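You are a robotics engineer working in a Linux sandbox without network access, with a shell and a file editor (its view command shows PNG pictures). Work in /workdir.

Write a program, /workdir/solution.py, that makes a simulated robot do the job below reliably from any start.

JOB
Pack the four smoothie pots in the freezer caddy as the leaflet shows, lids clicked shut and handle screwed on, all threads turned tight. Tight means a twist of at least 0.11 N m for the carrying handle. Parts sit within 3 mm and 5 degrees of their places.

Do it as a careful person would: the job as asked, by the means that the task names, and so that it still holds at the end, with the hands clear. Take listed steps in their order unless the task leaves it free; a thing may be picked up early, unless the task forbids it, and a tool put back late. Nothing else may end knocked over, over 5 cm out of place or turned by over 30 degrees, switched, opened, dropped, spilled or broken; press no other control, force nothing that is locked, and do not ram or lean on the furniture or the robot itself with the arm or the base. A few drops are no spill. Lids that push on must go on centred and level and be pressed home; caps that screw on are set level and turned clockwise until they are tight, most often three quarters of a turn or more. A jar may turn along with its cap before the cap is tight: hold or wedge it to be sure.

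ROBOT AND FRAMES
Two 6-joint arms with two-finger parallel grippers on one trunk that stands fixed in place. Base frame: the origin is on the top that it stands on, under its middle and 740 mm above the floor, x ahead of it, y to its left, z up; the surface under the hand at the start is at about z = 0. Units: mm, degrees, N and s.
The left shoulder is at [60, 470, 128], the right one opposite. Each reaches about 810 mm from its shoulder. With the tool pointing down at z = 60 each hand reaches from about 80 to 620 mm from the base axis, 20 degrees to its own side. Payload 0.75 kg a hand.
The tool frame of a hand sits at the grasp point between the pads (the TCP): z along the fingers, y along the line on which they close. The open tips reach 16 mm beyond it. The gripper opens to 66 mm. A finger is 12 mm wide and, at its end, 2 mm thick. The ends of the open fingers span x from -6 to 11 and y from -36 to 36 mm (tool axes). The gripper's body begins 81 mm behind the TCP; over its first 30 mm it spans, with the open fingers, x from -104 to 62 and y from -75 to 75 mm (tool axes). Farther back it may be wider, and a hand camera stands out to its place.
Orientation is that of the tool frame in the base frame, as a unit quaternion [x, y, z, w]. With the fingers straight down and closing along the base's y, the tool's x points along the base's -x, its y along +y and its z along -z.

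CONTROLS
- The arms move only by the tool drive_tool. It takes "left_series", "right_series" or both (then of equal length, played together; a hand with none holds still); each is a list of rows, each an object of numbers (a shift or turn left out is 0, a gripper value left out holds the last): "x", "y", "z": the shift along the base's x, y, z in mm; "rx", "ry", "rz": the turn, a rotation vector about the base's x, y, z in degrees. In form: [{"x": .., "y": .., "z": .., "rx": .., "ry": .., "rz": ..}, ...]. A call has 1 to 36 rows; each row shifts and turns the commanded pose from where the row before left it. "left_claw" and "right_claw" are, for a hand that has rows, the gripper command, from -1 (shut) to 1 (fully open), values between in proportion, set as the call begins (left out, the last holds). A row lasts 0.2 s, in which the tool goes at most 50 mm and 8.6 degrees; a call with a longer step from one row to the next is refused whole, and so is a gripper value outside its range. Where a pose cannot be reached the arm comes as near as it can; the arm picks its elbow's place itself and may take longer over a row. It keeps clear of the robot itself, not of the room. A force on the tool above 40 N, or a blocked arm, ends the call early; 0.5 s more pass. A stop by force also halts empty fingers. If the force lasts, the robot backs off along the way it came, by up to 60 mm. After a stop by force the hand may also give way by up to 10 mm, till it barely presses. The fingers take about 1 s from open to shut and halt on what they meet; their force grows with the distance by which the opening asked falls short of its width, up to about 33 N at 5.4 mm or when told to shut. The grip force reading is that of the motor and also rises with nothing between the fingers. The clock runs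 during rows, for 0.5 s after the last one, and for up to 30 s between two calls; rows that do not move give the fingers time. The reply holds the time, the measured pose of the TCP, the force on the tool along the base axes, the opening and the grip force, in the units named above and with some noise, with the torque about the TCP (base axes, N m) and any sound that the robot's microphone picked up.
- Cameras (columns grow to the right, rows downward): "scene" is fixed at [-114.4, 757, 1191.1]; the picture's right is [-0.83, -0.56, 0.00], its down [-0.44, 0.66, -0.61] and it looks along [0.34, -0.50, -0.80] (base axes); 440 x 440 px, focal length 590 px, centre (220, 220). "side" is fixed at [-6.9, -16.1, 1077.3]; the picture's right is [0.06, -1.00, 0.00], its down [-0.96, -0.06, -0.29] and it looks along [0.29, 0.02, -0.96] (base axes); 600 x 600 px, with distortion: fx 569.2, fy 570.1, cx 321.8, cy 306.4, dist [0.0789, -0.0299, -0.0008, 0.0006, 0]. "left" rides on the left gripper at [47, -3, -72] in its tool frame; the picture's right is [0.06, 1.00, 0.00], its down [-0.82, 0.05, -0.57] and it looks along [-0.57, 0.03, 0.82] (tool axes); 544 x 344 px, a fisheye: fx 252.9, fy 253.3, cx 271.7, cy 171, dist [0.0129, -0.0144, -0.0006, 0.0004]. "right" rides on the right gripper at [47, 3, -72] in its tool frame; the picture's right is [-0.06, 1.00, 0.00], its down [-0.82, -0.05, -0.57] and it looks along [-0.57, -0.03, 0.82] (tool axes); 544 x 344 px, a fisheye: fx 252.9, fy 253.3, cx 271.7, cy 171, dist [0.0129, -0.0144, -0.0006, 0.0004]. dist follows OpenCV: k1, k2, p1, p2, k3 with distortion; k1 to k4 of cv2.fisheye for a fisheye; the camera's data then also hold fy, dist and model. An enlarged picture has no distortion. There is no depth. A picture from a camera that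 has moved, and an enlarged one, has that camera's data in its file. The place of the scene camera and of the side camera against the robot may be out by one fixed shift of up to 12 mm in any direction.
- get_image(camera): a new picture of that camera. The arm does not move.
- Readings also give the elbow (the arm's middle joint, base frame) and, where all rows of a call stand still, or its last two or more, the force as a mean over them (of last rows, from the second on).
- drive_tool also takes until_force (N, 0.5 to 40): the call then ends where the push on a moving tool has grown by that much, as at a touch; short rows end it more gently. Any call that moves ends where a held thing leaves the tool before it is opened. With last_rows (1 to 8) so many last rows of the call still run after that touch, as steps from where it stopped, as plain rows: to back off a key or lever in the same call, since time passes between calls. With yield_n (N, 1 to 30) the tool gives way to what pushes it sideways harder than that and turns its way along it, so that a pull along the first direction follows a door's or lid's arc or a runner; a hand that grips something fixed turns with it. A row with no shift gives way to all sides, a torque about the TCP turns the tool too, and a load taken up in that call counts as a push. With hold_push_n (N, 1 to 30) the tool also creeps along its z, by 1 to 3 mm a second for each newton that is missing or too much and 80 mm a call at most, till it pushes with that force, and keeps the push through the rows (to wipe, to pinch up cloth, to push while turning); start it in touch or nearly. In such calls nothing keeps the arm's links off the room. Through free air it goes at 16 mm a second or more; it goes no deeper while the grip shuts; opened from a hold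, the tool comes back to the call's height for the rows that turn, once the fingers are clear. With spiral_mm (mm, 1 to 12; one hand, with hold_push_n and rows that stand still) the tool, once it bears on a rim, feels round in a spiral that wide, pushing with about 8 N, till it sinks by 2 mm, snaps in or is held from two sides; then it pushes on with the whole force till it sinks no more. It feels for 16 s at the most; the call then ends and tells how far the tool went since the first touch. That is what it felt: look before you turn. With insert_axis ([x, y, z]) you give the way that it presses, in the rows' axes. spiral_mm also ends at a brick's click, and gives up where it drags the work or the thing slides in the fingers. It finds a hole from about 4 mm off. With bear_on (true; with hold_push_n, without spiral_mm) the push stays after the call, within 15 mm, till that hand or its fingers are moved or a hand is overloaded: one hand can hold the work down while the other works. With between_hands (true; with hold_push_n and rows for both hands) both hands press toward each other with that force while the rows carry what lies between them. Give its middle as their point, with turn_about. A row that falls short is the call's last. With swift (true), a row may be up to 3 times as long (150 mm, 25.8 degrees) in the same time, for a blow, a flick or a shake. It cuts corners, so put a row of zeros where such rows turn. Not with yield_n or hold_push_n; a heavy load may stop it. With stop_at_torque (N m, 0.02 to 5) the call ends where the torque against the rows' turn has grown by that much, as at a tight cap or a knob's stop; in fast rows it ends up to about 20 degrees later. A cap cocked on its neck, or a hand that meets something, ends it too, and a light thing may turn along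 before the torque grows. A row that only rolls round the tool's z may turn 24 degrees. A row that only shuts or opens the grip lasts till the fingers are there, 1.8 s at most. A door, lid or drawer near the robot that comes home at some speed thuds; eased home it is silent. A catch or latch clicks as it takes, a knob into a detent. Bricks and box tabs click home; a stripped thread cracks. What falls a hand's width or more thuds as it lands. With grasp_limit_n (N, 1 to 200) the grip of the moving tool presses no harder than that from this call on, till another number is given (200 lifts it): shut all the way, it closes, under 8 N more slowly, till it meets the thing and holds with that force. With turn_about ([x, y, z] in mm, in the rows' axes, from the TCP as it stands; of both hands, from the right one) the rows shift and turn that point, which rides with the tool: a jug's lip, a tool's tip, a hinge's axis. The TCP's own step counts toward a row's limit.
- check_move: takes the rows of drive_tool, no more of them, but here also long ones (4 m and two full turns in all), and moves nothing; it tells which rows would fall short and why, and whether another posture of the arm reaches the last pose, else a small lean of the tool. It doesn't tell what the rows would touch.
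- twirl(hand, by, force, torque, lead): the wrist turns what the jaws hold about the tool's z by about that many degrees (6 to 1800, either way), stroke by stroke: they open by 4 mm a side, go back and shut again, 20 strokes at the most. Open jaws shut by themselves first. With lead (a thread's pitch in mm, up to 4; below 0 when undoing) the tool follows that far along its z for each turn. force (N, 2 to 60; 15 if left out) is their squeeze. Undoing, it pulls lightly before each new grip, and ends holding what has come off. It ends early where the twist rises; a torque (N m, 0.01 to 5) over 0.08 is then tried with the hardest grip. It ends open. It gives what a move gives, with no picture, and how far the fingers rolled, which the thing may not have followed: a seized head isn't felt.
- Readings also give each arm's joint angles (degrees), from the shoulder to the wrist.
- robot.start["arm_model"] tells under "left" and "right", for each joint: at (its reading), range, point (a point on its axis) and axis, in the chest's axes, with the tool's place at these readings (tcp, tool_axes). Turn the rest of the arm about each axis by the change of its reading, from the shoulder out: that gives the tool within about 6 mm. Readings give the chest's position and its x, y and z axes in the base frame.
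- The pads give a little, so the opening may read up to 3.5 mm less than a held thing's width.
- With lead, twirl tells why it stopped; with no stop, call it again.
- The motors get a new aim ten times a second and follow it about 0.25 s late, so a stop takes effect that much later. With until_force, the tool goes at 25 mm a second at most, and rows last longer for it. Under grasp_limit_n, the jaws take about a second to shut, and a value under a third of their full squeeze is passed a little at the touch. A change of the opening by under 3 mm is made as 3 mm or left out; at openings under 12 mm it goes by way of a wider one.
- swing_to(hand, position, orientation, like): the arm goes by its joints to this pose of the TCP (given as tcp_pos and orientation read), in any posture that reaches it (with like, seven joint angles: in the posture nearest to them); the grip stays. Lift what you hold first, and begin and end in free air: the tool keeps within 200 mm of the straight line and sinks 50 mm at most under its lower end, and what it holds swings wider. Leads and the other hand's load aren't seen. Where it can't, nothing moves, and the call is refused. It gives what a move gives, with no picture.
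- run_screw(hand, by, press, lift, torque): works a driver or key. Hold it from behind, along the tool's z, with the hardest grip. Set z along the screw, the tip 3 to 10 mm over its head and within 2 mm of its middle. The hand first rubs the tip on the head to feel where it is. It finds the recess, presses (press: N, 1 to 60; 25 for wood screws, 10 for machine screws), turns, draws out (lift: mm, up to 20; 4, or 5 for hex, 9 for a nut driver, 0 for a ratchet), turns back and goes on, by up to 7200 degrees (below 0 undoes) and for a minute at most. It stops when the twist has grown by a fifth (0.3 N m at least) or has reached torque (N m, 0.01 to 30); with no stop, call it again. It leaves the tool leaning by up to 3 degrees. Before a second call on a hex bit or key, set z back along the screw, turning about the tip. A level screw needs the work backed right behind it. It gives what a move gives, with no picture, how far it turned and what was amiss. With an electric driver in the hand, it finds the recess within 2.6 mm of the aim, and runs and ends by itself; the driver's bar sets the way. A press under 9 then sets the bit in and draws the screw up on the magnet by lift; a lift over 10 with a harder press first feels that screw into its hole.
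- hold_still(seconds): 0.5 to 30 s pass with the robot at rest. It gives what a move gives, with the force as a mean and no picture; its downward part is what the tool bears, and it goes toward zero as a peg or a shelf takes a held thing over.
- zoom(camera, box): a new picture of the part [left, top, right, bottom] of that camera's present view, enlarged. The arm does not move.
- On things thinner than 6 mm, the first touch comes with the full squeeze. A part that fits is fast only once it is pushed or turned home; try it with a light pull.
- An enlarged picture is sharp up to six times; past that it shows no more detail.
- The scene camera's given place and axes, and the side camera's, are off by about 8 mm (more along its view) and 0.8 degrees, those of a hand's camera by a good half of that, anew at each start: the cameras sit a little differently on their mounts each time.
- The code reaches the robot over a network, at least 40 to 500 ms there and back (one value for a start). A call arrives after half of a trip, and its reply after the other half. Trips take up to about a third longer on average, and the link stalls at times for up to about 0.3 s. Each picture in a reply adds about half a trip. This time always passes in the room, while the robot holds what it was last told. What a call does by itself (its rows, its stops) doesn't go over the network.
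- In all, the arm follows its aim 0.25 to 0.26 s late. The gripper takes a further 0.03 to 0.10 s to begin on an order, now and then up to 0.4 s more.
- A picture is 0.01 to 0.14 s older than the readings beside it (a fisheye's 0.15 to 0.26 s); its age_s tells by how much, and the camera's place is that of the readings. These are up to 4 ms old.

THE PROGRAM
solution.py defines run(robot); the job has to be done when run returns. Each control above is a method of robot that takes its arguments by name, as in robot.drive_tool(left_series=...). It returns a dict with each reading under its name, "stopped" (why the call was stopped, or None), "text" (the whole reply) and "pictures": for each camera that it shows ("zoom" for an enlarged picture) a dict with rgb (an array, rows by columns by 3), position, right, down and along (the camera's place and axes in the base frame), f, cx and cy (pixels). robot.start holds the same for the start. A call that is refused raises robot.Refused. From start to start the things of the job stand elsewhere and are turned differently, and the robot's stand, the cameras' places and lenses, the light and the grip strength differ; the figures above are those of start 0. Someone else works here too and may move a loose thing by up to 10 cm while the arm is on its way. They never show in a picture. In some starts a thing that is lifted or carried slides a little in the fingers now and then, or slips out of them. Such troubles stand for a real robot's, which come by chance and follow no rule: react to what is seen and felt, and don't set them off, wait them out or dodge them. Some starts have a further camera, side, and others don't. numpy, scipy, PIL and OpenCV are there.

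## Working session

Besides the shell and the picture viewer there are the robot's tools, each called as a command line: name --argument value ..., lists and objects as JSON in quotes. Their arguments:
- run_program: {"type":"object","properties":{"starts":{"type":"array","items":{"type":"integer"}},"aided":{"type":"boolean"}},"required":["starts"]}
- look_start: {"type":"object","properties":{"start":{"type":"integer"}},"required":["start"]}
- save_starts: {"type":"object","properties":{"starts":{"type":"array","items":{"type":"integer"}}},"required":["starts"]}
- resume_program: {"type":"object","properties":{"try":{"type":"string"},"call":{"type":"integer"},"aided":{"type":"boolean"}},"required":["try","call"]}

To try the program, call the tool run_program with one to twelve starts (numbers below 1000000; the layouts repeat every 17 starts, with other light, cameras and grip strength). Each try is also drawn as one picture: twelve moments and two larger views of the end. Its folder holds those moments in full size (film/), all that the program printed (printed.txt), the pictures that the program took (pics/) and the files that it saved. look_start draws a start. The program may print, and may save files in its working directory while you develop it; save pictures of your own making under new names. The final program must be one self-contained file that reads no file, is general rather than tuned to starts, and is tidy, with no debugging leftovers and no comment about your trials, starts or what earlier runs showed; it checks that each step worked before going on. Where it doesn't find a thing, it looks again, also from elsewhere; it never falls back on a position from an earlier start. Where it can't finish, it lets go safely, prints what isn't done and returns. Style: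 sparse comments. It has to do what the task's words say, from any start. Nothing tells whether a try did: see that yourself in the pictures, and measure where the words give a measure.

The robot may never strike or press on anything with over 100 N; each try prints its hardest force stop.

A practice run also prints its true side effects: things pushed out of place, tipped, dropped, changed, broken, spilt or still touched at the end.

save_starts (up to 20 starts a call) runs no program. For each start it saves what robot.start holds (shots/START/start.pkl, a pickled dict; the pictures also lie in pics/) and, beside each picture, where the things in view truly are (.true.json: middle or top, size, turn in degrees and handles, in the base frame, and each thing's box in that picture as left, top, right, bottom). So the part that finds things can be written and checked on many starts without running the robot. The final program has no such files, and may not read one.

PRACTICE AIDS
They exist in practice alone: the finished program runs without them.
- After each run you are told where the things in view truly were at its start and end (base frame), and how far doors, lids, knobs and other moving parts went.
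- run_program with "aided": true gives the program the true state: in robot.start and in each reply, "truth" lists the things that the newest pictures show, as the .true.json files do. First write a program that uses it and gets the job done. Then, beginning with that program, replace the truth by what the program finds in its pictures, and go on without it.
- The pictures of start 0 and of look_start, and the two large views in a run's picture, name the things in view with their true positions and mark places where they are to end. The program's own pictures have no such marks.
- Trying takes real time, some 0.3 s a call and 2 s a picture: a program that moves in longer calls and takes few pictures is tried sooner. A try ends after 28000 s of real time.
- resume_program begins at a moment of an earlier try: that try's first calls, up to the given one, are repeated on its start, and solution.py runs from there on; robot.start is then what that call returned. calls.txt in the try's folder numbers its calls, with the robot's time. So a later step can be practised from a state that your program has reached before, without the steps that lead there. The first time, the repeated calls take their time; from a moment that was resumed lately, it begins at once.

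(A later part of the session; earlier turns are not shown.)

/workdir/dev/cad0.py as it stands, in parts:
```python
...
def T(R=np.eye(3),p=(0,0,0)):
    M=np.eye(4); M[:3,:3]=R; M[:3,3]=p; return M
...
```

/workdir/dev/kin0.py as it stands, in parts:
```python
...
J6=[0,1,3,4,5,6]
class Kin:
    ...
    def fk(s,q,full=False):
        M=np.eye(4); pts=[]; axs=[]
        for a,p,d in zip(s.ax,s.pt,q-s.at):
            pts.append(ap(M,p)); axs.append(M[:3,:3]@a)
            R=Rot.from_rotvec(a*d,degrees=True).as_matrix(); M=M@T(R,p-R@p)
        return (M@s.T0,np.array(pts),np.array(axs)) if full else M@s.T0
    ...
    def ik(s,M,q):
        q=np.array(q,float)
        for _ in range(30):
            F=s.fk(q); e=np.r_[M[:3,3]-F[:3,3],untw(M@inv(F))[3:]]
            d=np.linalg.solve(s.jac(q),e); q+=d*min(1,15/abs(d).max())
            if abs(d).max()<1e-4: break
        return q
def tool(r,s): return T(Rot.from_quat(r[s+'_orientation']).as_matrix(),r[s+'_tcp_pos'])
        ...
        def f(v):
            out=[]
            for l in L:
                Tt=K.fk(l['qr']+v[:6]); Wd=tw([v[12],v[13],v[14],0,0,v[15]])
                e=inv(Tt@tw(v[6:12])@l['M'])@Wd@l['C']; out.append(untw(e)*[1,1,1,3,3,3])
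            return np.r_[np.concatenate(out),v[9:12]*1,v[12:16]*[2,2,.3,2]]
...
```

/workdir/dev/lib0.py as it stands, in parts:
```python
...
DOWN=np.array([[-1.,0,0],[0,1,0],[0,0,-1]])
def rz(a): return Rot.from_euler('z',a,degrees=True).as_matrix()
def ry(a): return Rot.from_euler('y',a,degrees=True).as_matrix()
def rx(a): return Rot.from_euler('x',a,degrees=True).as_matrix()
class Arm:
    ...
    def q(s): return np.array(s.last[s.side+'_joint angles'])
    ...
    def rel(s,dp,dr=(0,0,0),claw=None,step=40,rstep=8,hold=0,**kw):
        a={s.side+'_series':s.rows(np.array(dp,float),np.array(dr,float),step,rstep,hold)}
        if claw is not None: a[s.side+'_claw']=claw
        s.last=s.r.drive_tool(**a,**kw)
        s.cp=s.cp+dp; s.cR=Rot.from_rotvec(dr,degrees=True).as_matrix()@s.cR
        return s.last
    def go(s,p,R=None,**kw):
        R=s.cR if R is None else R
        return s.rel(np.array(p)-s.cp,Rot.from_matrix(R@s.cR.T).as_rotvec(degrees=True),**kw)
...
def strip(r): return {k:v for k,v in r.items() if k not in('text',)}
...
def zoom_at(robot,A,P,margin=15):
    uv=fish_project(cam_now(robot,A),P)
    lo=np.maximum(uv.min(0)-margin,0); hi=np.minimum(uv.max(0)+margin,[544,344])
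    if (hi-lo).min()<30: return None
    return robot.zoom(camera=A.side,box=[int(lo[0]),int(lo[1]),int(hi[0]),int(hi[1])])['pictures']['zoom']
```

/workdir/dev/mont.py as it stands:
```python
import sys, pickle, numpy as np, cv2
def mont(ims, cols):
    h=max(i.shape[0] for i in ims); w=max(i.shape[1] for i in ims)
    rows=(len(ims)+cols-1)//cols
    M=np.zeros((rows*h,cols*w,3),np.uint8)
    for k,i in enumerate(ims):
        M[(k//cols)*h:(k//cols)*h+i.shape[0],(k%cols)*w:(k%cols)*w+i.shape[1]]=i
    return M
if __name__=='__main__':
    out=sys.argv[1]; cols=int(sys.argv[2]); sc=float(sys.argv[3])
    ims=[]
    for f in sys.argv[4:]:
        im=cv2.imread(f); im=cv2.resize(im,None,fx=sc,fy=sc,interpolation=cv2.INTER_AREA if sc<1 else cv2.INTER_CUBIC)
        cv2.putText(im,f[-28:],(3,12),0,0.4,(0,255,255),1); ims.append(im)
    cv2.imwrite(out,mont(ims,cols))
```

```bash
cd /workdir; head -c 7000 runs/005_start0/printed.txt
```

```text
start 0.0 cmd-q [0. 0. 0. 0. 0. 0.] tau [ 0.09 -0.38 -0.11  0.05  0.09  0.02] perr [0. 0. 0.] 
[56.87 13.97 88.92 -0.75 57.17  2.12]
go 2.2 cmd-q [ 0.48 -1.37  0.17 -1.01 -0.66  0.73] tau [-0.45  0.48 -4.85 -0.22 -3.39  0.  ] perr [  0.4   1.5 -11.4] 
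hold 4.8 cmd-q [ 0.43 -1.26 -0.07 -0.92 -0.4   0.58] tau [-0.33  0.48 -4.09 -0.19 -2.86 -0.04] perr [  0.1   1.6 -11.7] 
hold 15.5 cmd-q [ 0.36 -0.9  -0.34 -0.9  -0.25  0.61] tau [ 0.24  0.76 -2.16  0.07 -1.68  0.  ] perr [ -0.8   2.  -10.1] 
d3.0 16.5 cmd-q [ 0.6  -1.27  0.06 -0.92  0.06  1.26] tau [-0.27  0.5  -4.71 -0.12 -3.72 -0.08] perr [ 2.33  0.15 -9.74] 
d3.2 17.3 cmd-q [ 0.53 -1.29  0.11 -0.98 -0.24  1.28] tau [-0.12  1.04 -2.73 -0.16 -2.56 -0.08] perr [ 1.31  0.42 -9.87] 
d3.4 18.2 cmd-q [ 0.55 -1.36  0.3  -0.94 -0.28  1.19] tau [-0.1   0.02 -4.84  0.   -3.62 -0.03] perr [ 1.89 -0.12 -9.29] 
d3.0 19.0 cmd-q [ 0.32 -0.88 -0.17 -1.42 -0.7   1.14] tau [ 0.12  1.7   0.2   0.17 -0.38  0.07] perr [-2.87  1.45 -8.64] 
d2.6 19.8 cmd-q [ 0.26 -0.45 -0.6  -1.41 -0.6   0.94] tau [0.48 2.32 2.47 0.27 1.05 0.08] perr [-4.14  2.76 -7.7 ] 
d2.2 20.7 cmd-q [ 0.23 -0.03 -0.64 -1.21 -0.56  0.75] tau [0.01 1.8  3.4  0.05 1.91 0.08] perr [-3.92  3.11 -4.66] 
d1.8 21.5 cmd-q [ 0.24  0.32 -0.58 -1.31 -0.69  0.84] tau [0.31 1.07 3.41 0.15 2.21 0.06] perr [-4.3   3.21 -1.52] 
d1.4 22.4 cmd-q [ 0.31  0.82 -0.49 -1.39 -0.73  0.85] tau [0.54 0.89 4.55 0.25 3.07 0.06] perr [-3.99  3.34  3.01] 
d1.0 23.2 cmd-q [ 0.38  0.68 -0.21 -1.48 -1.    0.85] tau [-0.08  1.19  4.99  0.03  3.18  0.09] perr [-3.49  3.12  3.34] 
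d0.5 24.0 cmd-q [ 0.31  0.79 -0.37 -1.54 -0.72  0.79] tau [0.7  0.06 2.91 0.3  2.25 0.04] perr [-3.99  2.61  3.57] 
d0.0 24.8 cmd-q [ 0.4   0.92 -0.63 -1.83 -0.72  1.37] tau [-0.07  0.72  4.38  0.07  3.07  0.05] perr [-4.7  3.5  3.1] 
d-3.0 25.9 cmd-q [ 0.32  1.05 -0.83 -1.7  -0.69  1.24] tau [0.21 1.04 4.76 0.21 3.11 0.02] perr [-5.28  3.93  2.85] 
d-3.2 26.7 cmd-q [ 0.18  0.85 -0.69 -1.41 -0.42  1.04] tau [-0.45 -0.04  3.4   0.02  2.67  0.08] perr [-4.68  2.4   2.45] 
d-2.8 27.5 cmd-q [ 0.57  0.51 -0.34 -1.49 -0.45  1.33] tau [-0.19  1.32  3.74 -0.09  1.95 -0.05] perr [-1.18  3.15  1.55] 
d-2.4 28.4 cmd-q [ 0.58  0.11 -0.29 -1.26 -0.06  1.41] tau [-0.06 -1.32 -3.12 -0.14 -1.59 -0.04] perr [ 0.33  2.23 -1.15] 
d-2.0 29.2 cmd-q [ 0.55 -0.22 -0.24 -1.39  0.13  1.54] tau [-0.21 -0.11 -2.84 -0.2  -2.18 -0.07] perr [ 0.34  1.06 -3.45] 
d-1.5 30.1 cmd-q [ 0.48 -0.76 -0.23 -1.27  0.26  1.42] tau [ 0.23 -0.64 -4.53 -0.06 -3.17 -0.07] perr [ 0.46  0.33 -7.85] 
d-1.0 31.0 cmd-q [ 0.65 -1.26  0.18 -1.36 -0.13  1.72] tau [-0.44  0.16 -4.48 -0.28 -3.44 -0.08] perr [  1.77   0.41 -10.06] 
d0.0 31.8 cmd-q [ 0.58 -1.47  0.11 -0.97 -0.03  1.12] tau [-0.28  0.08 -4.37 -0.2  -3.33 -0.06] perr [  2.2   0.5 -12. ] 
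d1.0 32.6 cmd-q [ 0.66 -1.31 -0.04 -1.26  0.06  1.56] tau [-0.35  0.36 -4.59 -0.21 -3.57 -0.06] perr [  1.81   0.62 -11.16] 
swing 33.5 cmd-q [-0.15 -0.28 -0.66 -0.16 -0.42 -0.2 ] tau [0.15 1.03 4.51 0.16 2.89 0.06] perr [-3.8  2.6 -7. ] 
clock: 33.5
left_tcp_pos: [326.2, 62.6, 143.0]
left_orientation: [0.455, 0.876, -0.076, 0.143]
left_contact_force: [-7.8, 11.2, -2.2]
left_moment: [0.1, 0.15, 0.04]
left_width: 66.0
left_gripper_force
d3.0 34.6 cmd-q [ 0.11 -2.53  0.23  0.24 -0.02  0.03] tau [ 0.33  0.56 -4.54  0.09 -3.62 -0.04] perr [  2.23  -0.65 -19.34] 
d-3.0 35.8 cmd-q [-0.23 -0.3  -0.47 -0.09 -0.77 -0.47] tau [0.02 0.89 4.79 0.22 3.3  0.05] perr [-4.38  2.33 -6.75] 
d0.0 36.8 cmd-q [ 0.17 -2.62  0.21  0.21  0.14  0.02] tau [ 0.4   0.5  -4.5  -0.   -3.6  -0.09] perr [  2.8  -0.5 -21. ] 
[ 49.13 -23.72 138.45   0.04  40.33  -0.13]
go 38.7 cmd-q [-0.1  -1.42  0.19 -0.23 -0.48  0.37] tau [ 0.53  0.13 -3.65  0.19 -1.94 -0.03] perr [-1.3 -0.1 -6.7] 
d3.0 40.7 cmd-q [-0.04 -1.35  0.08  0.67  0.09 -0.58] tau [-0.3  -0.11 -3.5  -0.21 -2.41 -0.06] perr [ 1.31  0.67 -5.74] 
d0.0 42.7 cmd-q [-0.16  0.1  -0.67 -0.04 -0.53 -0.17] tau [0.27 0.78 4.05 0.25 2.43 0.09] perr [-4.1  3.4 -4.4] 
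d-3.0 44.8 cmd-q [ 0.03  0.21 -0.85 -0.59 -0.16  0.62] tau [ 0.3   0.62  3.85  0.1   2.29 -0.03] perr [-4.25  2.89 -4.56] 
d0.0 46.8 cmd-q [ 0.34 -1.38  0.01  0.05  0.03  0.27] tau [-0.1   0.02 -3.97 -0.12 -2.48 -0.04] perr [ 1.3  1.3 -6.9] 
[55.29 42.99 48.1   0.01 63.97 -0.07]
go 49.2 cmd-q [ 0.24  0.2  -1.7   0.11  0.3  -0.34] tau [ 0.18  2.21  5.68 -0.    4.4   0.02] perr [-0.2  5.6 -8.7] 
d3.0 51.9 cmd-q [ 0.15 -2.89 -0.29  0.22  0.17  0.1 ] tau [-0.36 -0.79 -6.29 -0.09 -5.84 -0.05] perr [  1.33   2.28 -32.63] 
d0.0 54.5 cmd-q [-0.04 -0.2  -1.02 -0.27  0.07 -0.  ] tau [0.65 0.89 3.69 0.27 3.37 0.05] perr [-2.9  1.9 -8.9] 
d-3.0 57.1 cmd-q [-0.04 -0.55 -0.26 -0.46 -0.6   0.26] tau [-0.1   2.53  6.13  0.15  4.87  0.04] perr [-3.19  1.2  -9.06] 
d0.0 59.8 cmd-q [ 0.2  -2.74 -0.86  0.11  0.76  0.08] tau [-0.16 -0.69 -6.14 -0.16 -5.75 -0.07] perr [  1.1   2.9 -34.8] 
[ 75.42 -21.42 145.45   0.05  31.02  -0.14]
go 62.4 cmd-q [ 0.71 -1.51  0.25 -0.73 -0.16  1.1 ] tau [-0.5   0.22 -3.45 -0.1  -1.85  0.05] perr [ 2.   0.8 -6.1] 
d3.0 64.5 cmd-q [ 0.48 -1.13 -0.1  -0.34  0.29  1.07] tau [-0.01 -0.16 -4.02 -0.06 -2.53 -0.09] perr [ 1.31  1.   -5.12] 
d0.0 66.5 cmd-q [ 0.03  0.13 -0.7   0.06 -0.38  0.07] tau [-0.13  0.4   2.67  0.05  1.67  0.08] perr [-1.1  5.3 -4. ] 
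d-3.0 68.5 cmd-q [-0.06  0.21 -0.81 -0.1  -0.36  0.23] tau [0.06 0.58 3.91 0.15 2.26 0.07] perr [-2.15  5.46 -4.28] 
d0.0 70.5 cmd-q [ 0.4  -1.25 -0.09 -0.33  0.27  0.66] tau [-0.24  0.23 -3.69 -0.2  -2.46 -0.08] perr [ 1.1  1.1 -6.2] 
```

```bash
cd /workdir; cat > solution.py <<'EOF'
import sys,os,time
sys.path.insert(0,'/workdir/dev')
from lib0 import *
from kin0 import *
def run(robot):
    A=Arm(robot,'left'); K=Kin(robot.start,'left'); f=open('out.txt','w')
    def rec(tag,qc):
        r=A.last; q=K.ik(tool(r,'left'),A.q[J6])
        print(tag,'q-q0',q-q0,'cmd-q',qc-q,'F',r['left_contact_force'],r['stopped'] or '',file=f)
    def goq(qc,**kw):
        M=K.fk(qc); A.go(M[:3,3],M[:3,:3],**kw)
    M=T(rz(-55)@ry(-20)@DOWN,[330,60,150]); q0=K.ik(M,A.q[J6])
    A.last=robot.swing_to(hand='left',position=list(M[:3,3]),orientation=list(Rot.from_matrix(M[:3,:3]).as_quat())); A.cp=M[:3,3]; A.cR=M[:3,:3]; rec('swing',q0)
    for i in range(5): goq(q0); rec('zero',q0)
    for j in (0,1,2,4):
        e=np.eye(6)[j]
        for d in (.15,.3,.45,.6,.75,.9,.75,.6,.45,.3,.15,0):
            qc=q0+d*e; goq(qc); rec('j%d %.2f'%(j,d),qc)
    f.close()
    A.go([300,330,150],DOWN)
    B=Arm(robot,'right')
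    B.go([250,-100,150],rz(0)@rx(0)@DOWN)
    A.go([250,130,260],rz(-90)@ry(-40)@DOWN)
    P=B.p+np.array([[a,b,c] for a in(-60,100) for b in (-70,70) for c in(-20,150)])
    pics=[]
    for yaw in (0,90):
        B.go([250,-100,150],rz(yaw)@DOWN)
        pics.append((strip(B.last),zoom_at(robot,A,P,0)))
        pics.append((strip(B.last),zoom_at(robot,A,B.p+np.array([[a,b,c] for a in(-40,40) for b in (-40,40) for c in(-20,40)]),0)))
    B.rel([0,0,0],claw=-1,hold=4)
    pics.append((strip(B.last),zoom_at(robot,A,B.p+np.array([[a,b,c] for a in(-40,40) for b in (-40,40) for c in(-20,40)]),0)))
    pics.append((strip(B.last),robot.zoom(camera='right',box=[170,40,370,240])['pictures']['zoom']))
    pickle.dump(pics,open('grip.pkl','wb'))
    print(robot.get_image(camera='side')['text'])
    print(' '*3000)
EOF
```

```text
(no output)
```

run_program --starts '[0]'

```text
start 0: the program ran to its end; ended at 61 s after 67 calls; force stops 0; side effects: none; picture: runs/006_start0/film.png
truly, at the start (base frame, mm): freezer caddy middle [251.0, 6.0, 24.0], turned -170.0 degrees; freezer pot middle [467.0, 333.0, 39.0], turned 172.0 degrees; frozen spinach block middle [237.0, -195.0, 19.0], turned -163.0 degrees; banana chunk middle [346.0, -229.0, 20.0], turned -16.0 degrees; freezer pot middle [440.0, 180.0, 39.0], turned -90.0 degrees; frozen carrot block middle [298.0, -317.0, 19.0], turned 88.0 degrees; mango cube middle [133.0, -161.0, 11.0], turned 3.0 degrees; freezer pot middle [350.0, 270.0, 39.0], turned -90.0 degrees; frozen raspberry block middle [467.0, -186.0, 19.0], turned -164.0 degrees; hulled strawberry middle [420.0, -296.0, 22.0], turned 130.0 degrees; freezer pot middle [350.0, 197.0, 39.0], turned 68.0 degrees; frozen blueberry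 block middle [437.0, -370.0, 16.0], turned -41.0 degrees; kiwi chunk middle [369.0, -340.0, 17.0], turned -179.0 degrees; pot lid middle [342.0, 385.0, 14.0], turned 6.0 degrees; pot lid middle [209.0, 365.0, 13.0], turned 175.0 degrees; pot lid middle [199.0, 265.0, 11.0], turned 100.0 degrees
truly, at the end (base frame, mm): freezer caddy middle [251.0, 6.0, 24.0], turned -170.0 degrees; freezer pot middle [467.0, 333.0, 39.0], turned 172.0 degrees; frozen spinach block middle [237.0, -195.0, 19.0], turned -163.0 degrees; banana chunk middle [346.0, -229.0, 20.0], turned -16.0 degrees; freezer pot middle [440.0, 180.0, 39.0], turned -90.0 degrees; frozen carrot block middle [298.0, -317.0, 19.0], turned 88.0 degrees; mango cube middle [133.0, -161.0, 11.0], turned 3.0 degrees; freezer pot middle [350.0, 270.0, 39.0], turned -90.0 degrees; frozen raspberry block middle [467.0, -186.0, 19.0], turned -164.0 degrees; hulled strawberry middle [420.0, -296.0, 22.0], turned 130.0 degrees; freezer pot middle [350.0, 197.0, 39.0], turned 68.0 degrees; frozen blueberry block middle [437.0, -370.0, 16.0], turned -41.0 degrees; kiwi chunk middle [369.0, -340.0, 17.0], turned -179.0 degrees; pot lid middle [342.0, 385.0, 14.0], turned 6.0 degrees; pot lid middle [209.0, 365.0, 13.0], turned 175.0 degrees; pot lid middle [199.0, 265.0, 11.0], turned 100.0 degrees
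```

```bash
cd /workdir; cat runs/006_start0/out.txt;  python3 dev/mont.py dev/m1.png 3 1 runs/006_start0/pics/*zoom.png
```

```text
swing q-q0 [-0.2   2.53 -0.06  0.21  0.23  0.05] cmd-q [ 0.2  -2.53  0.06 -0.21 -0.23 -0.05] F [11.5, -15.8, -0.3] 
zero q-q0 [-0.17  2.45  0.1   0.13  0.05  0.11] cmd-q [ 0.17 -2.45 -0.1  -0.13 -0.05 -0.11] F [10.2, -13.9, -0.7] 
zero q-q0 [-0.16  2.42  0.12  0.13  0.06  0.11] cmd-q [ 0.16 -2.42 -0.12 -0.13 -0.06 -0.11] F [9.8, -13.8, -1.4] 
zero q-q0 [-0.15  2.4   0.11  0.12  0.09  0.13] cmd-q [ 0.15 -2.4  -0.11 -0.12 -0.09 -0.13] F [10.2, -12.7, -0.6] 
zero q-q0 [-0.14  2.39  0.12  0.12  0.1   0.14] cmd-q [ 0.14 -2.39 -0.12 -0.12 -0.1  -0.14] F [8.4, -12.1, -0.1] 
zero q-q0 [-0.17  2.28  0.29  0.18 -0.12  0.09] cmd-q [ 0.17 -2.28 -0.29 -0.18  0.12 -0.09] F [8.8, -11.4, -1.9] 
j0 0.15 q-q0 [-0.01  2.27  0.3   0.15 -0.13  0.11] cmd-q [ 0.16 -2.27 -0.3  -0.15  0.13 -0.11] F [11.3, -14.1, 1.2] 
j0 0.30 q-q0 [ 0.09  2.28  0.26  0.04 -0.04 -0.01] cmd-q [ 0.21 -2.28 -0.26 -0.04  0.04  0.01] F [8.1, -11.1, -0.9] 
j0 0.45 q-q0 [ 0.25  2.21  0.33  0.15 -0.1  -0.15] cmd-q [ 0.2  -2.21 -0.33 -0.15  0.1   0.15] F [8.3, -10.5, -2.9] 
j0 0.60 q-q0 [ 0.33  2.27  0.17  0.19  0.11 -0.09] cmd-q [ 0.27 -2.27 -0.17 -0.19 -0.11  0.09] F [7.1, -9.8, -1.8] 
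j0 0.75 q-q0 [ 0.49  2.24  0.23  0.3   0.03 -0.24] cmd-q [ 0.26 -2.24 -0.23 -0.3  -0.03  0.24] F [7.3, -10.6, -1.9] 
j0 0.90 q-q0 [ 0.76  2.17  0.3   0.25  0.02 -0.21] cmd-q [ 0.14 -2.17 -0.3  -0.25 -0.02  0.21] F [7.8, -10.6, -1.7] 
j0 0.75 q-q0 [ 0.76  2.14  0.33  0.24  0.02 -0.2 ] cmd-q [-0.01 -2.14 -0.33 -0.24 -0.02  0.2 ] F [6.8, -10.6, -2.1] 
j0 0.60 q-q0 [ 0.68  2.11  0.36  0.21 -0.07 -0.27] cmd-q [-0.08 -2.11 -0.36 -0.21  0.07  0.27] F [4.3, -7.5, -2.4] 
j0 0.45 q-q0 [ 0.62  2.1   0.33  0.2  -0.03 -0.17] cmd-q [-0.17 -2.1  -0.33 -0.2   0.03  0.17] F [5.2, -8.1, -2.3] 
j0 0.30 q-q0 [ 0.43  2.05  0.37  0.02 -0.08  0.08] cmd-q [-0.13 -2.05 -0.37 -0.02  0.08 -0.08] F [7.8, -13.8, 0.1] 
j0 0.15 q-q0 [ 0.33  2.03  0.37 -0.06  0.    0.01] cmd-q [-0.18 -2.03 -0.37  0.06 -0.   -0.01] F [4.7, -8.9, -1.9] 
j0 0.00 q-q0 [ 0.23  2.06  0.29 -0.05  0.06  0.06] cmd-q [-0.23 -2.06 -0.29  0.05 -0.06 -0.06] F [5.4, -7.4, -1.6] 
j1 0.15 q-q0 [ 0.13  1.99  0.49 -0.05 -0.33  0.06] cmd-q [-0.13 -1.84 -0.49  0.05  0.33 -0.06] F [4.9, -8.7, -1.2] 
j1 0.30 q-q0 [ 0.14  2.01  0.4  -0.11 -0.11  0.09] cmd-q [-0.14 -1.71 -0.4   0.11  0.11 -0.09] F [2.0, -4.5, -2.7] 
j1 0.45 q-q0 [ 0.12  2.    0.4  -0.1  -0.1   0.07] cmd-q [-0.12 -1.55 -0.4   0.1   0.1  -0.07] F [3.3, -6.5, -0.8] 
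j1 0.60 q-q0 [ 0.08  1.96  0.38  0.05  0.16 -0.03] cmd-q [-0.08 -1.36 -0.38 -0.05 -0.16  0.03] F [-2.9, 3.7, -4.3] 
j1 0.75 q-q0 [ 0.07  1.96  0.36  0.05  0.18 -0.04] cmd-q [-0.07 -1.21 -0.36 -0.05 -0.18  0.04] F [1.2, -3.6, 0.5] 
j1 0.90 q-q0 [ 0.09  1.91  0.46 -0.02  0.04  0.02] cmd-q [-0.09 -1.01 -0.46  0.02 -0.04 -0.02] F [2.6, -4.2, 2.4] 
j1 0.75 q-q0 [ 0.08  1.9   0.47 -0.02  0.03 -0.01] cmd-q [-0.08 -1.15 -0.47  0.02 -0.03  0.01] F [0.6, -2.9, -0.4] 
j1 0.60 q-q0 [ 0.08  1.9   0.45 -0.02  0.05 -0.01] cmd-q [-0.08 -1.3  -0.45  0.02 -0.05  0.01] F [-0.4, 0.3, -2.4] 
j1 0.45 q-q0 [ 0.08  1.89  0.44 -0.02  0.07 -0.01] cmd-q [-0.08 -1.44 -0.44  0.02 -0.07  0.01] F [3.3, -5.5, 0.7] 
j1 0.30 q-q0 [ 0.08  1.89  0.43 -0.02  0.09 -0.01] cmd-q [-0.08 -1.59 -0.43  0.02 -0.09  0.01] F [0.8, -1.9, -3.5] 
j1 0.15 q-q0 [ 0.04  1.88  0.4   0.06  0.22 -0.08] cmd-q [-0.04 -1.73 -0.4  -0.06 -0.22  0.08] F [2.0, -3.9, -1.3] 
j1 0.00 q-q0 [ 0.06  1.88  0.38 -0.01  0.14 -0.02] cmd-q [-0.06 -1.88 -0.38  0.01 -0.14  0.02] F [4.2, -6.2, -2.4] 
j2 0.15 q-q0 [ 0.06  1.87  0.35 -0.01  0.18 -0.02] cmd-q [-0.06 -1.87 -0.2   0.01 -0.18  0.02] F [5.6, -8.1, -0.7] 
j2 0.30 q-q0 [ 0.1   1.83  0.43 -0.09  0.04  0.05] cmd-q [-0.1  -1.83 -0.13  0.09 -0.04 -0.05] F [4.5, -7.0, -1.7] 
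j2 0.45 q-q0 [ 0.07  1.81  0.56 -0.01  0.03 -0.01] cmd-q [-0.07 -1.81 -0.11  0.01 -0.03  0.01] F [8.8, -13.0, 1.3] 
j2 0.60 q-q0 [ 0.09  1.81  0.81 -0.01  0.04  0.  ] cmd-q [-0.09 -1.81 -0.21  0.01 -0.04 -0.  ] F [7.4, -10.8, 0.0] 
j2 0.75 q-q0 [ 0.    1.76  1.06  0.08 -0.05 -0.06] cmd-q [-0.   -1.76 -0.31 -0.08  0.05  0.06] F [7.9, -13.0, 2.3] 
j2 0.90 q-q0 [ 0.03  1.74  1.24  0.02 -0.05 -0.01] cmd-q [-0.03 -1.74 -0.34 -0.02  0.05  0.01] F [8.9, -12.0, 1.7] 
j2 0.75 q-q0 [ 0.02  1.72  1.26  0.02 -0.06 -0.02] cmd-q [-0.02 -1.72 -0.51 -0.02  0.06  0.02] F [3.0, -3.4, -2.8] 
j2 0.60 q-q0 [ 0.02  1.65  1.35  0.02 -0.08 -0.02] cmd-q [-0.02 -1.65 -0.75 -0.02  0.08  0.02] F [-0.8, 0.0, -5.8] 
j2 0.45 q-q0 [ 0.02  1.63  1.31  0.02 -0.02 -0.02] cmd-q [-0.02 -1.63 -0.86 -0.02  0.02  0.02] F [-1.4, 2.0, -3.8] 
j2 0.30 q-q0 [ 0.02  1.65  0.84  0.01  0.18 -0.02] cmd-q [-0.02 -1.65 -0.54 -0.01 -0.18  0.02] F [-0.1, -1.8, -3.0] 
j2 0.15 q-q0 [ 0.08  1.68  0.72 -0.07  0.15  0.02] cmd-q [-0.08 -1.68 -0.57  0.07 -0.15 -0.02] F [-2.1, 4.4, -6.7] 
j2 0.00 q-q0 [ 0.04  1.67  0.67  0.06  0.16 -0.07] cmd-q [-0.04 -1.67 -0.67 -0.06 -0.16  0.07] F [-1.6, 1.9, -4.5] 
j4 0.15 q-q0 [ 0.01  1.65  0.6   0.07  0.25 -0.11] cmd-q [-0.01 -1.65 -0.6  -0.07 -0.1   0.11] F [-0.7, 1.2, -4.6] 
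j4 0.30 q-q0 [ 0.03  1.61  0.63  0.    0.17 -0.06] cmd-q [-0.03 -1.61 -0.63 -0.    0.13  0.06] F [2.4, -4.7, -2.0] 
j4 0.45 q-q0 [ 0.    1.62  0.57  0.08  0.31 -0.12] cmd-q [-0.   -1.62 -0.57 -0.08  0.14  0.12] F [0.8, -2.9, -3.4] 
j4 0.60 q-q0 [-0.01  1.62  0.55  0.08  0.33 -0.13] cmd-q [ 0.01 -1.62 -0.55 -0.08  0.27  0.13] F [3.2, -2.6, -3.0] 
j4 0.75 q-q0 [0.05 1.62 0.52 0.02 0.78 0.  ] cmd-q [-0.05 -1.62 -0.52 -0.02 -0.03 -0.  ] F [-1.2, 2.1, -6.0] 
j4 0.90 q-q0 [ 0.03  1.55  0.55 -0.02  0.98  0.  ] cmd-q [-0.03 -1.55 -0.55  0.02 -0.08 -0.  ] F [-0.4, -0.5, -4.6] 
j4 0.75 q-q0 [ 0.03  1.57  0.49 -0.02  1.02 -0.  ] cmd-q [-0.03 -1.57 -0.49  0.02 -0.27  0.  ] F [0.3, -0.4, -4.0] 
j4 0.60 q-q0 [ 0.05  1.6   0.38  0.02  0.93 -0.01] cmd-q [-0.05 -1.6  -0.38 -0.02 -0.33  0.01] F [1.0, -1.4, -1.4] 
j4 0.45 q-q0 [0.05 1.61 0.34 0.02 0.98 0.  ] cmd-q [-0.05 -1.61 -0.34 -0.02 -0.53 -0.  ] F [1.1, -2.0, -1.7] 
j4 0.30 q-q0 [ 0.04  1.53  0.42  0.01  0.71 -0.01] cmd-q [-0.04 -1.53 -0.42 -0.01 -0.41  0.01] F [1.8, -1.4, -1.9] 
j4 0.15 q-q0 [ 0.03  1.55  0.36  0.01  0.76 -0.01] cmd-q [-0.03 -1.55 -0.36 -0.01 -0.61  0.01] F [1.3, -2.2, -1.0] 
j4 0.00 q-q0 [ 0.04  1.5   0.39 -0.    0.51 -0.05] cmd-q [-0.04 -1.5  -0.39  0.   -0.51  0.05] F [1.4, -1.7, -1.3] 
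```

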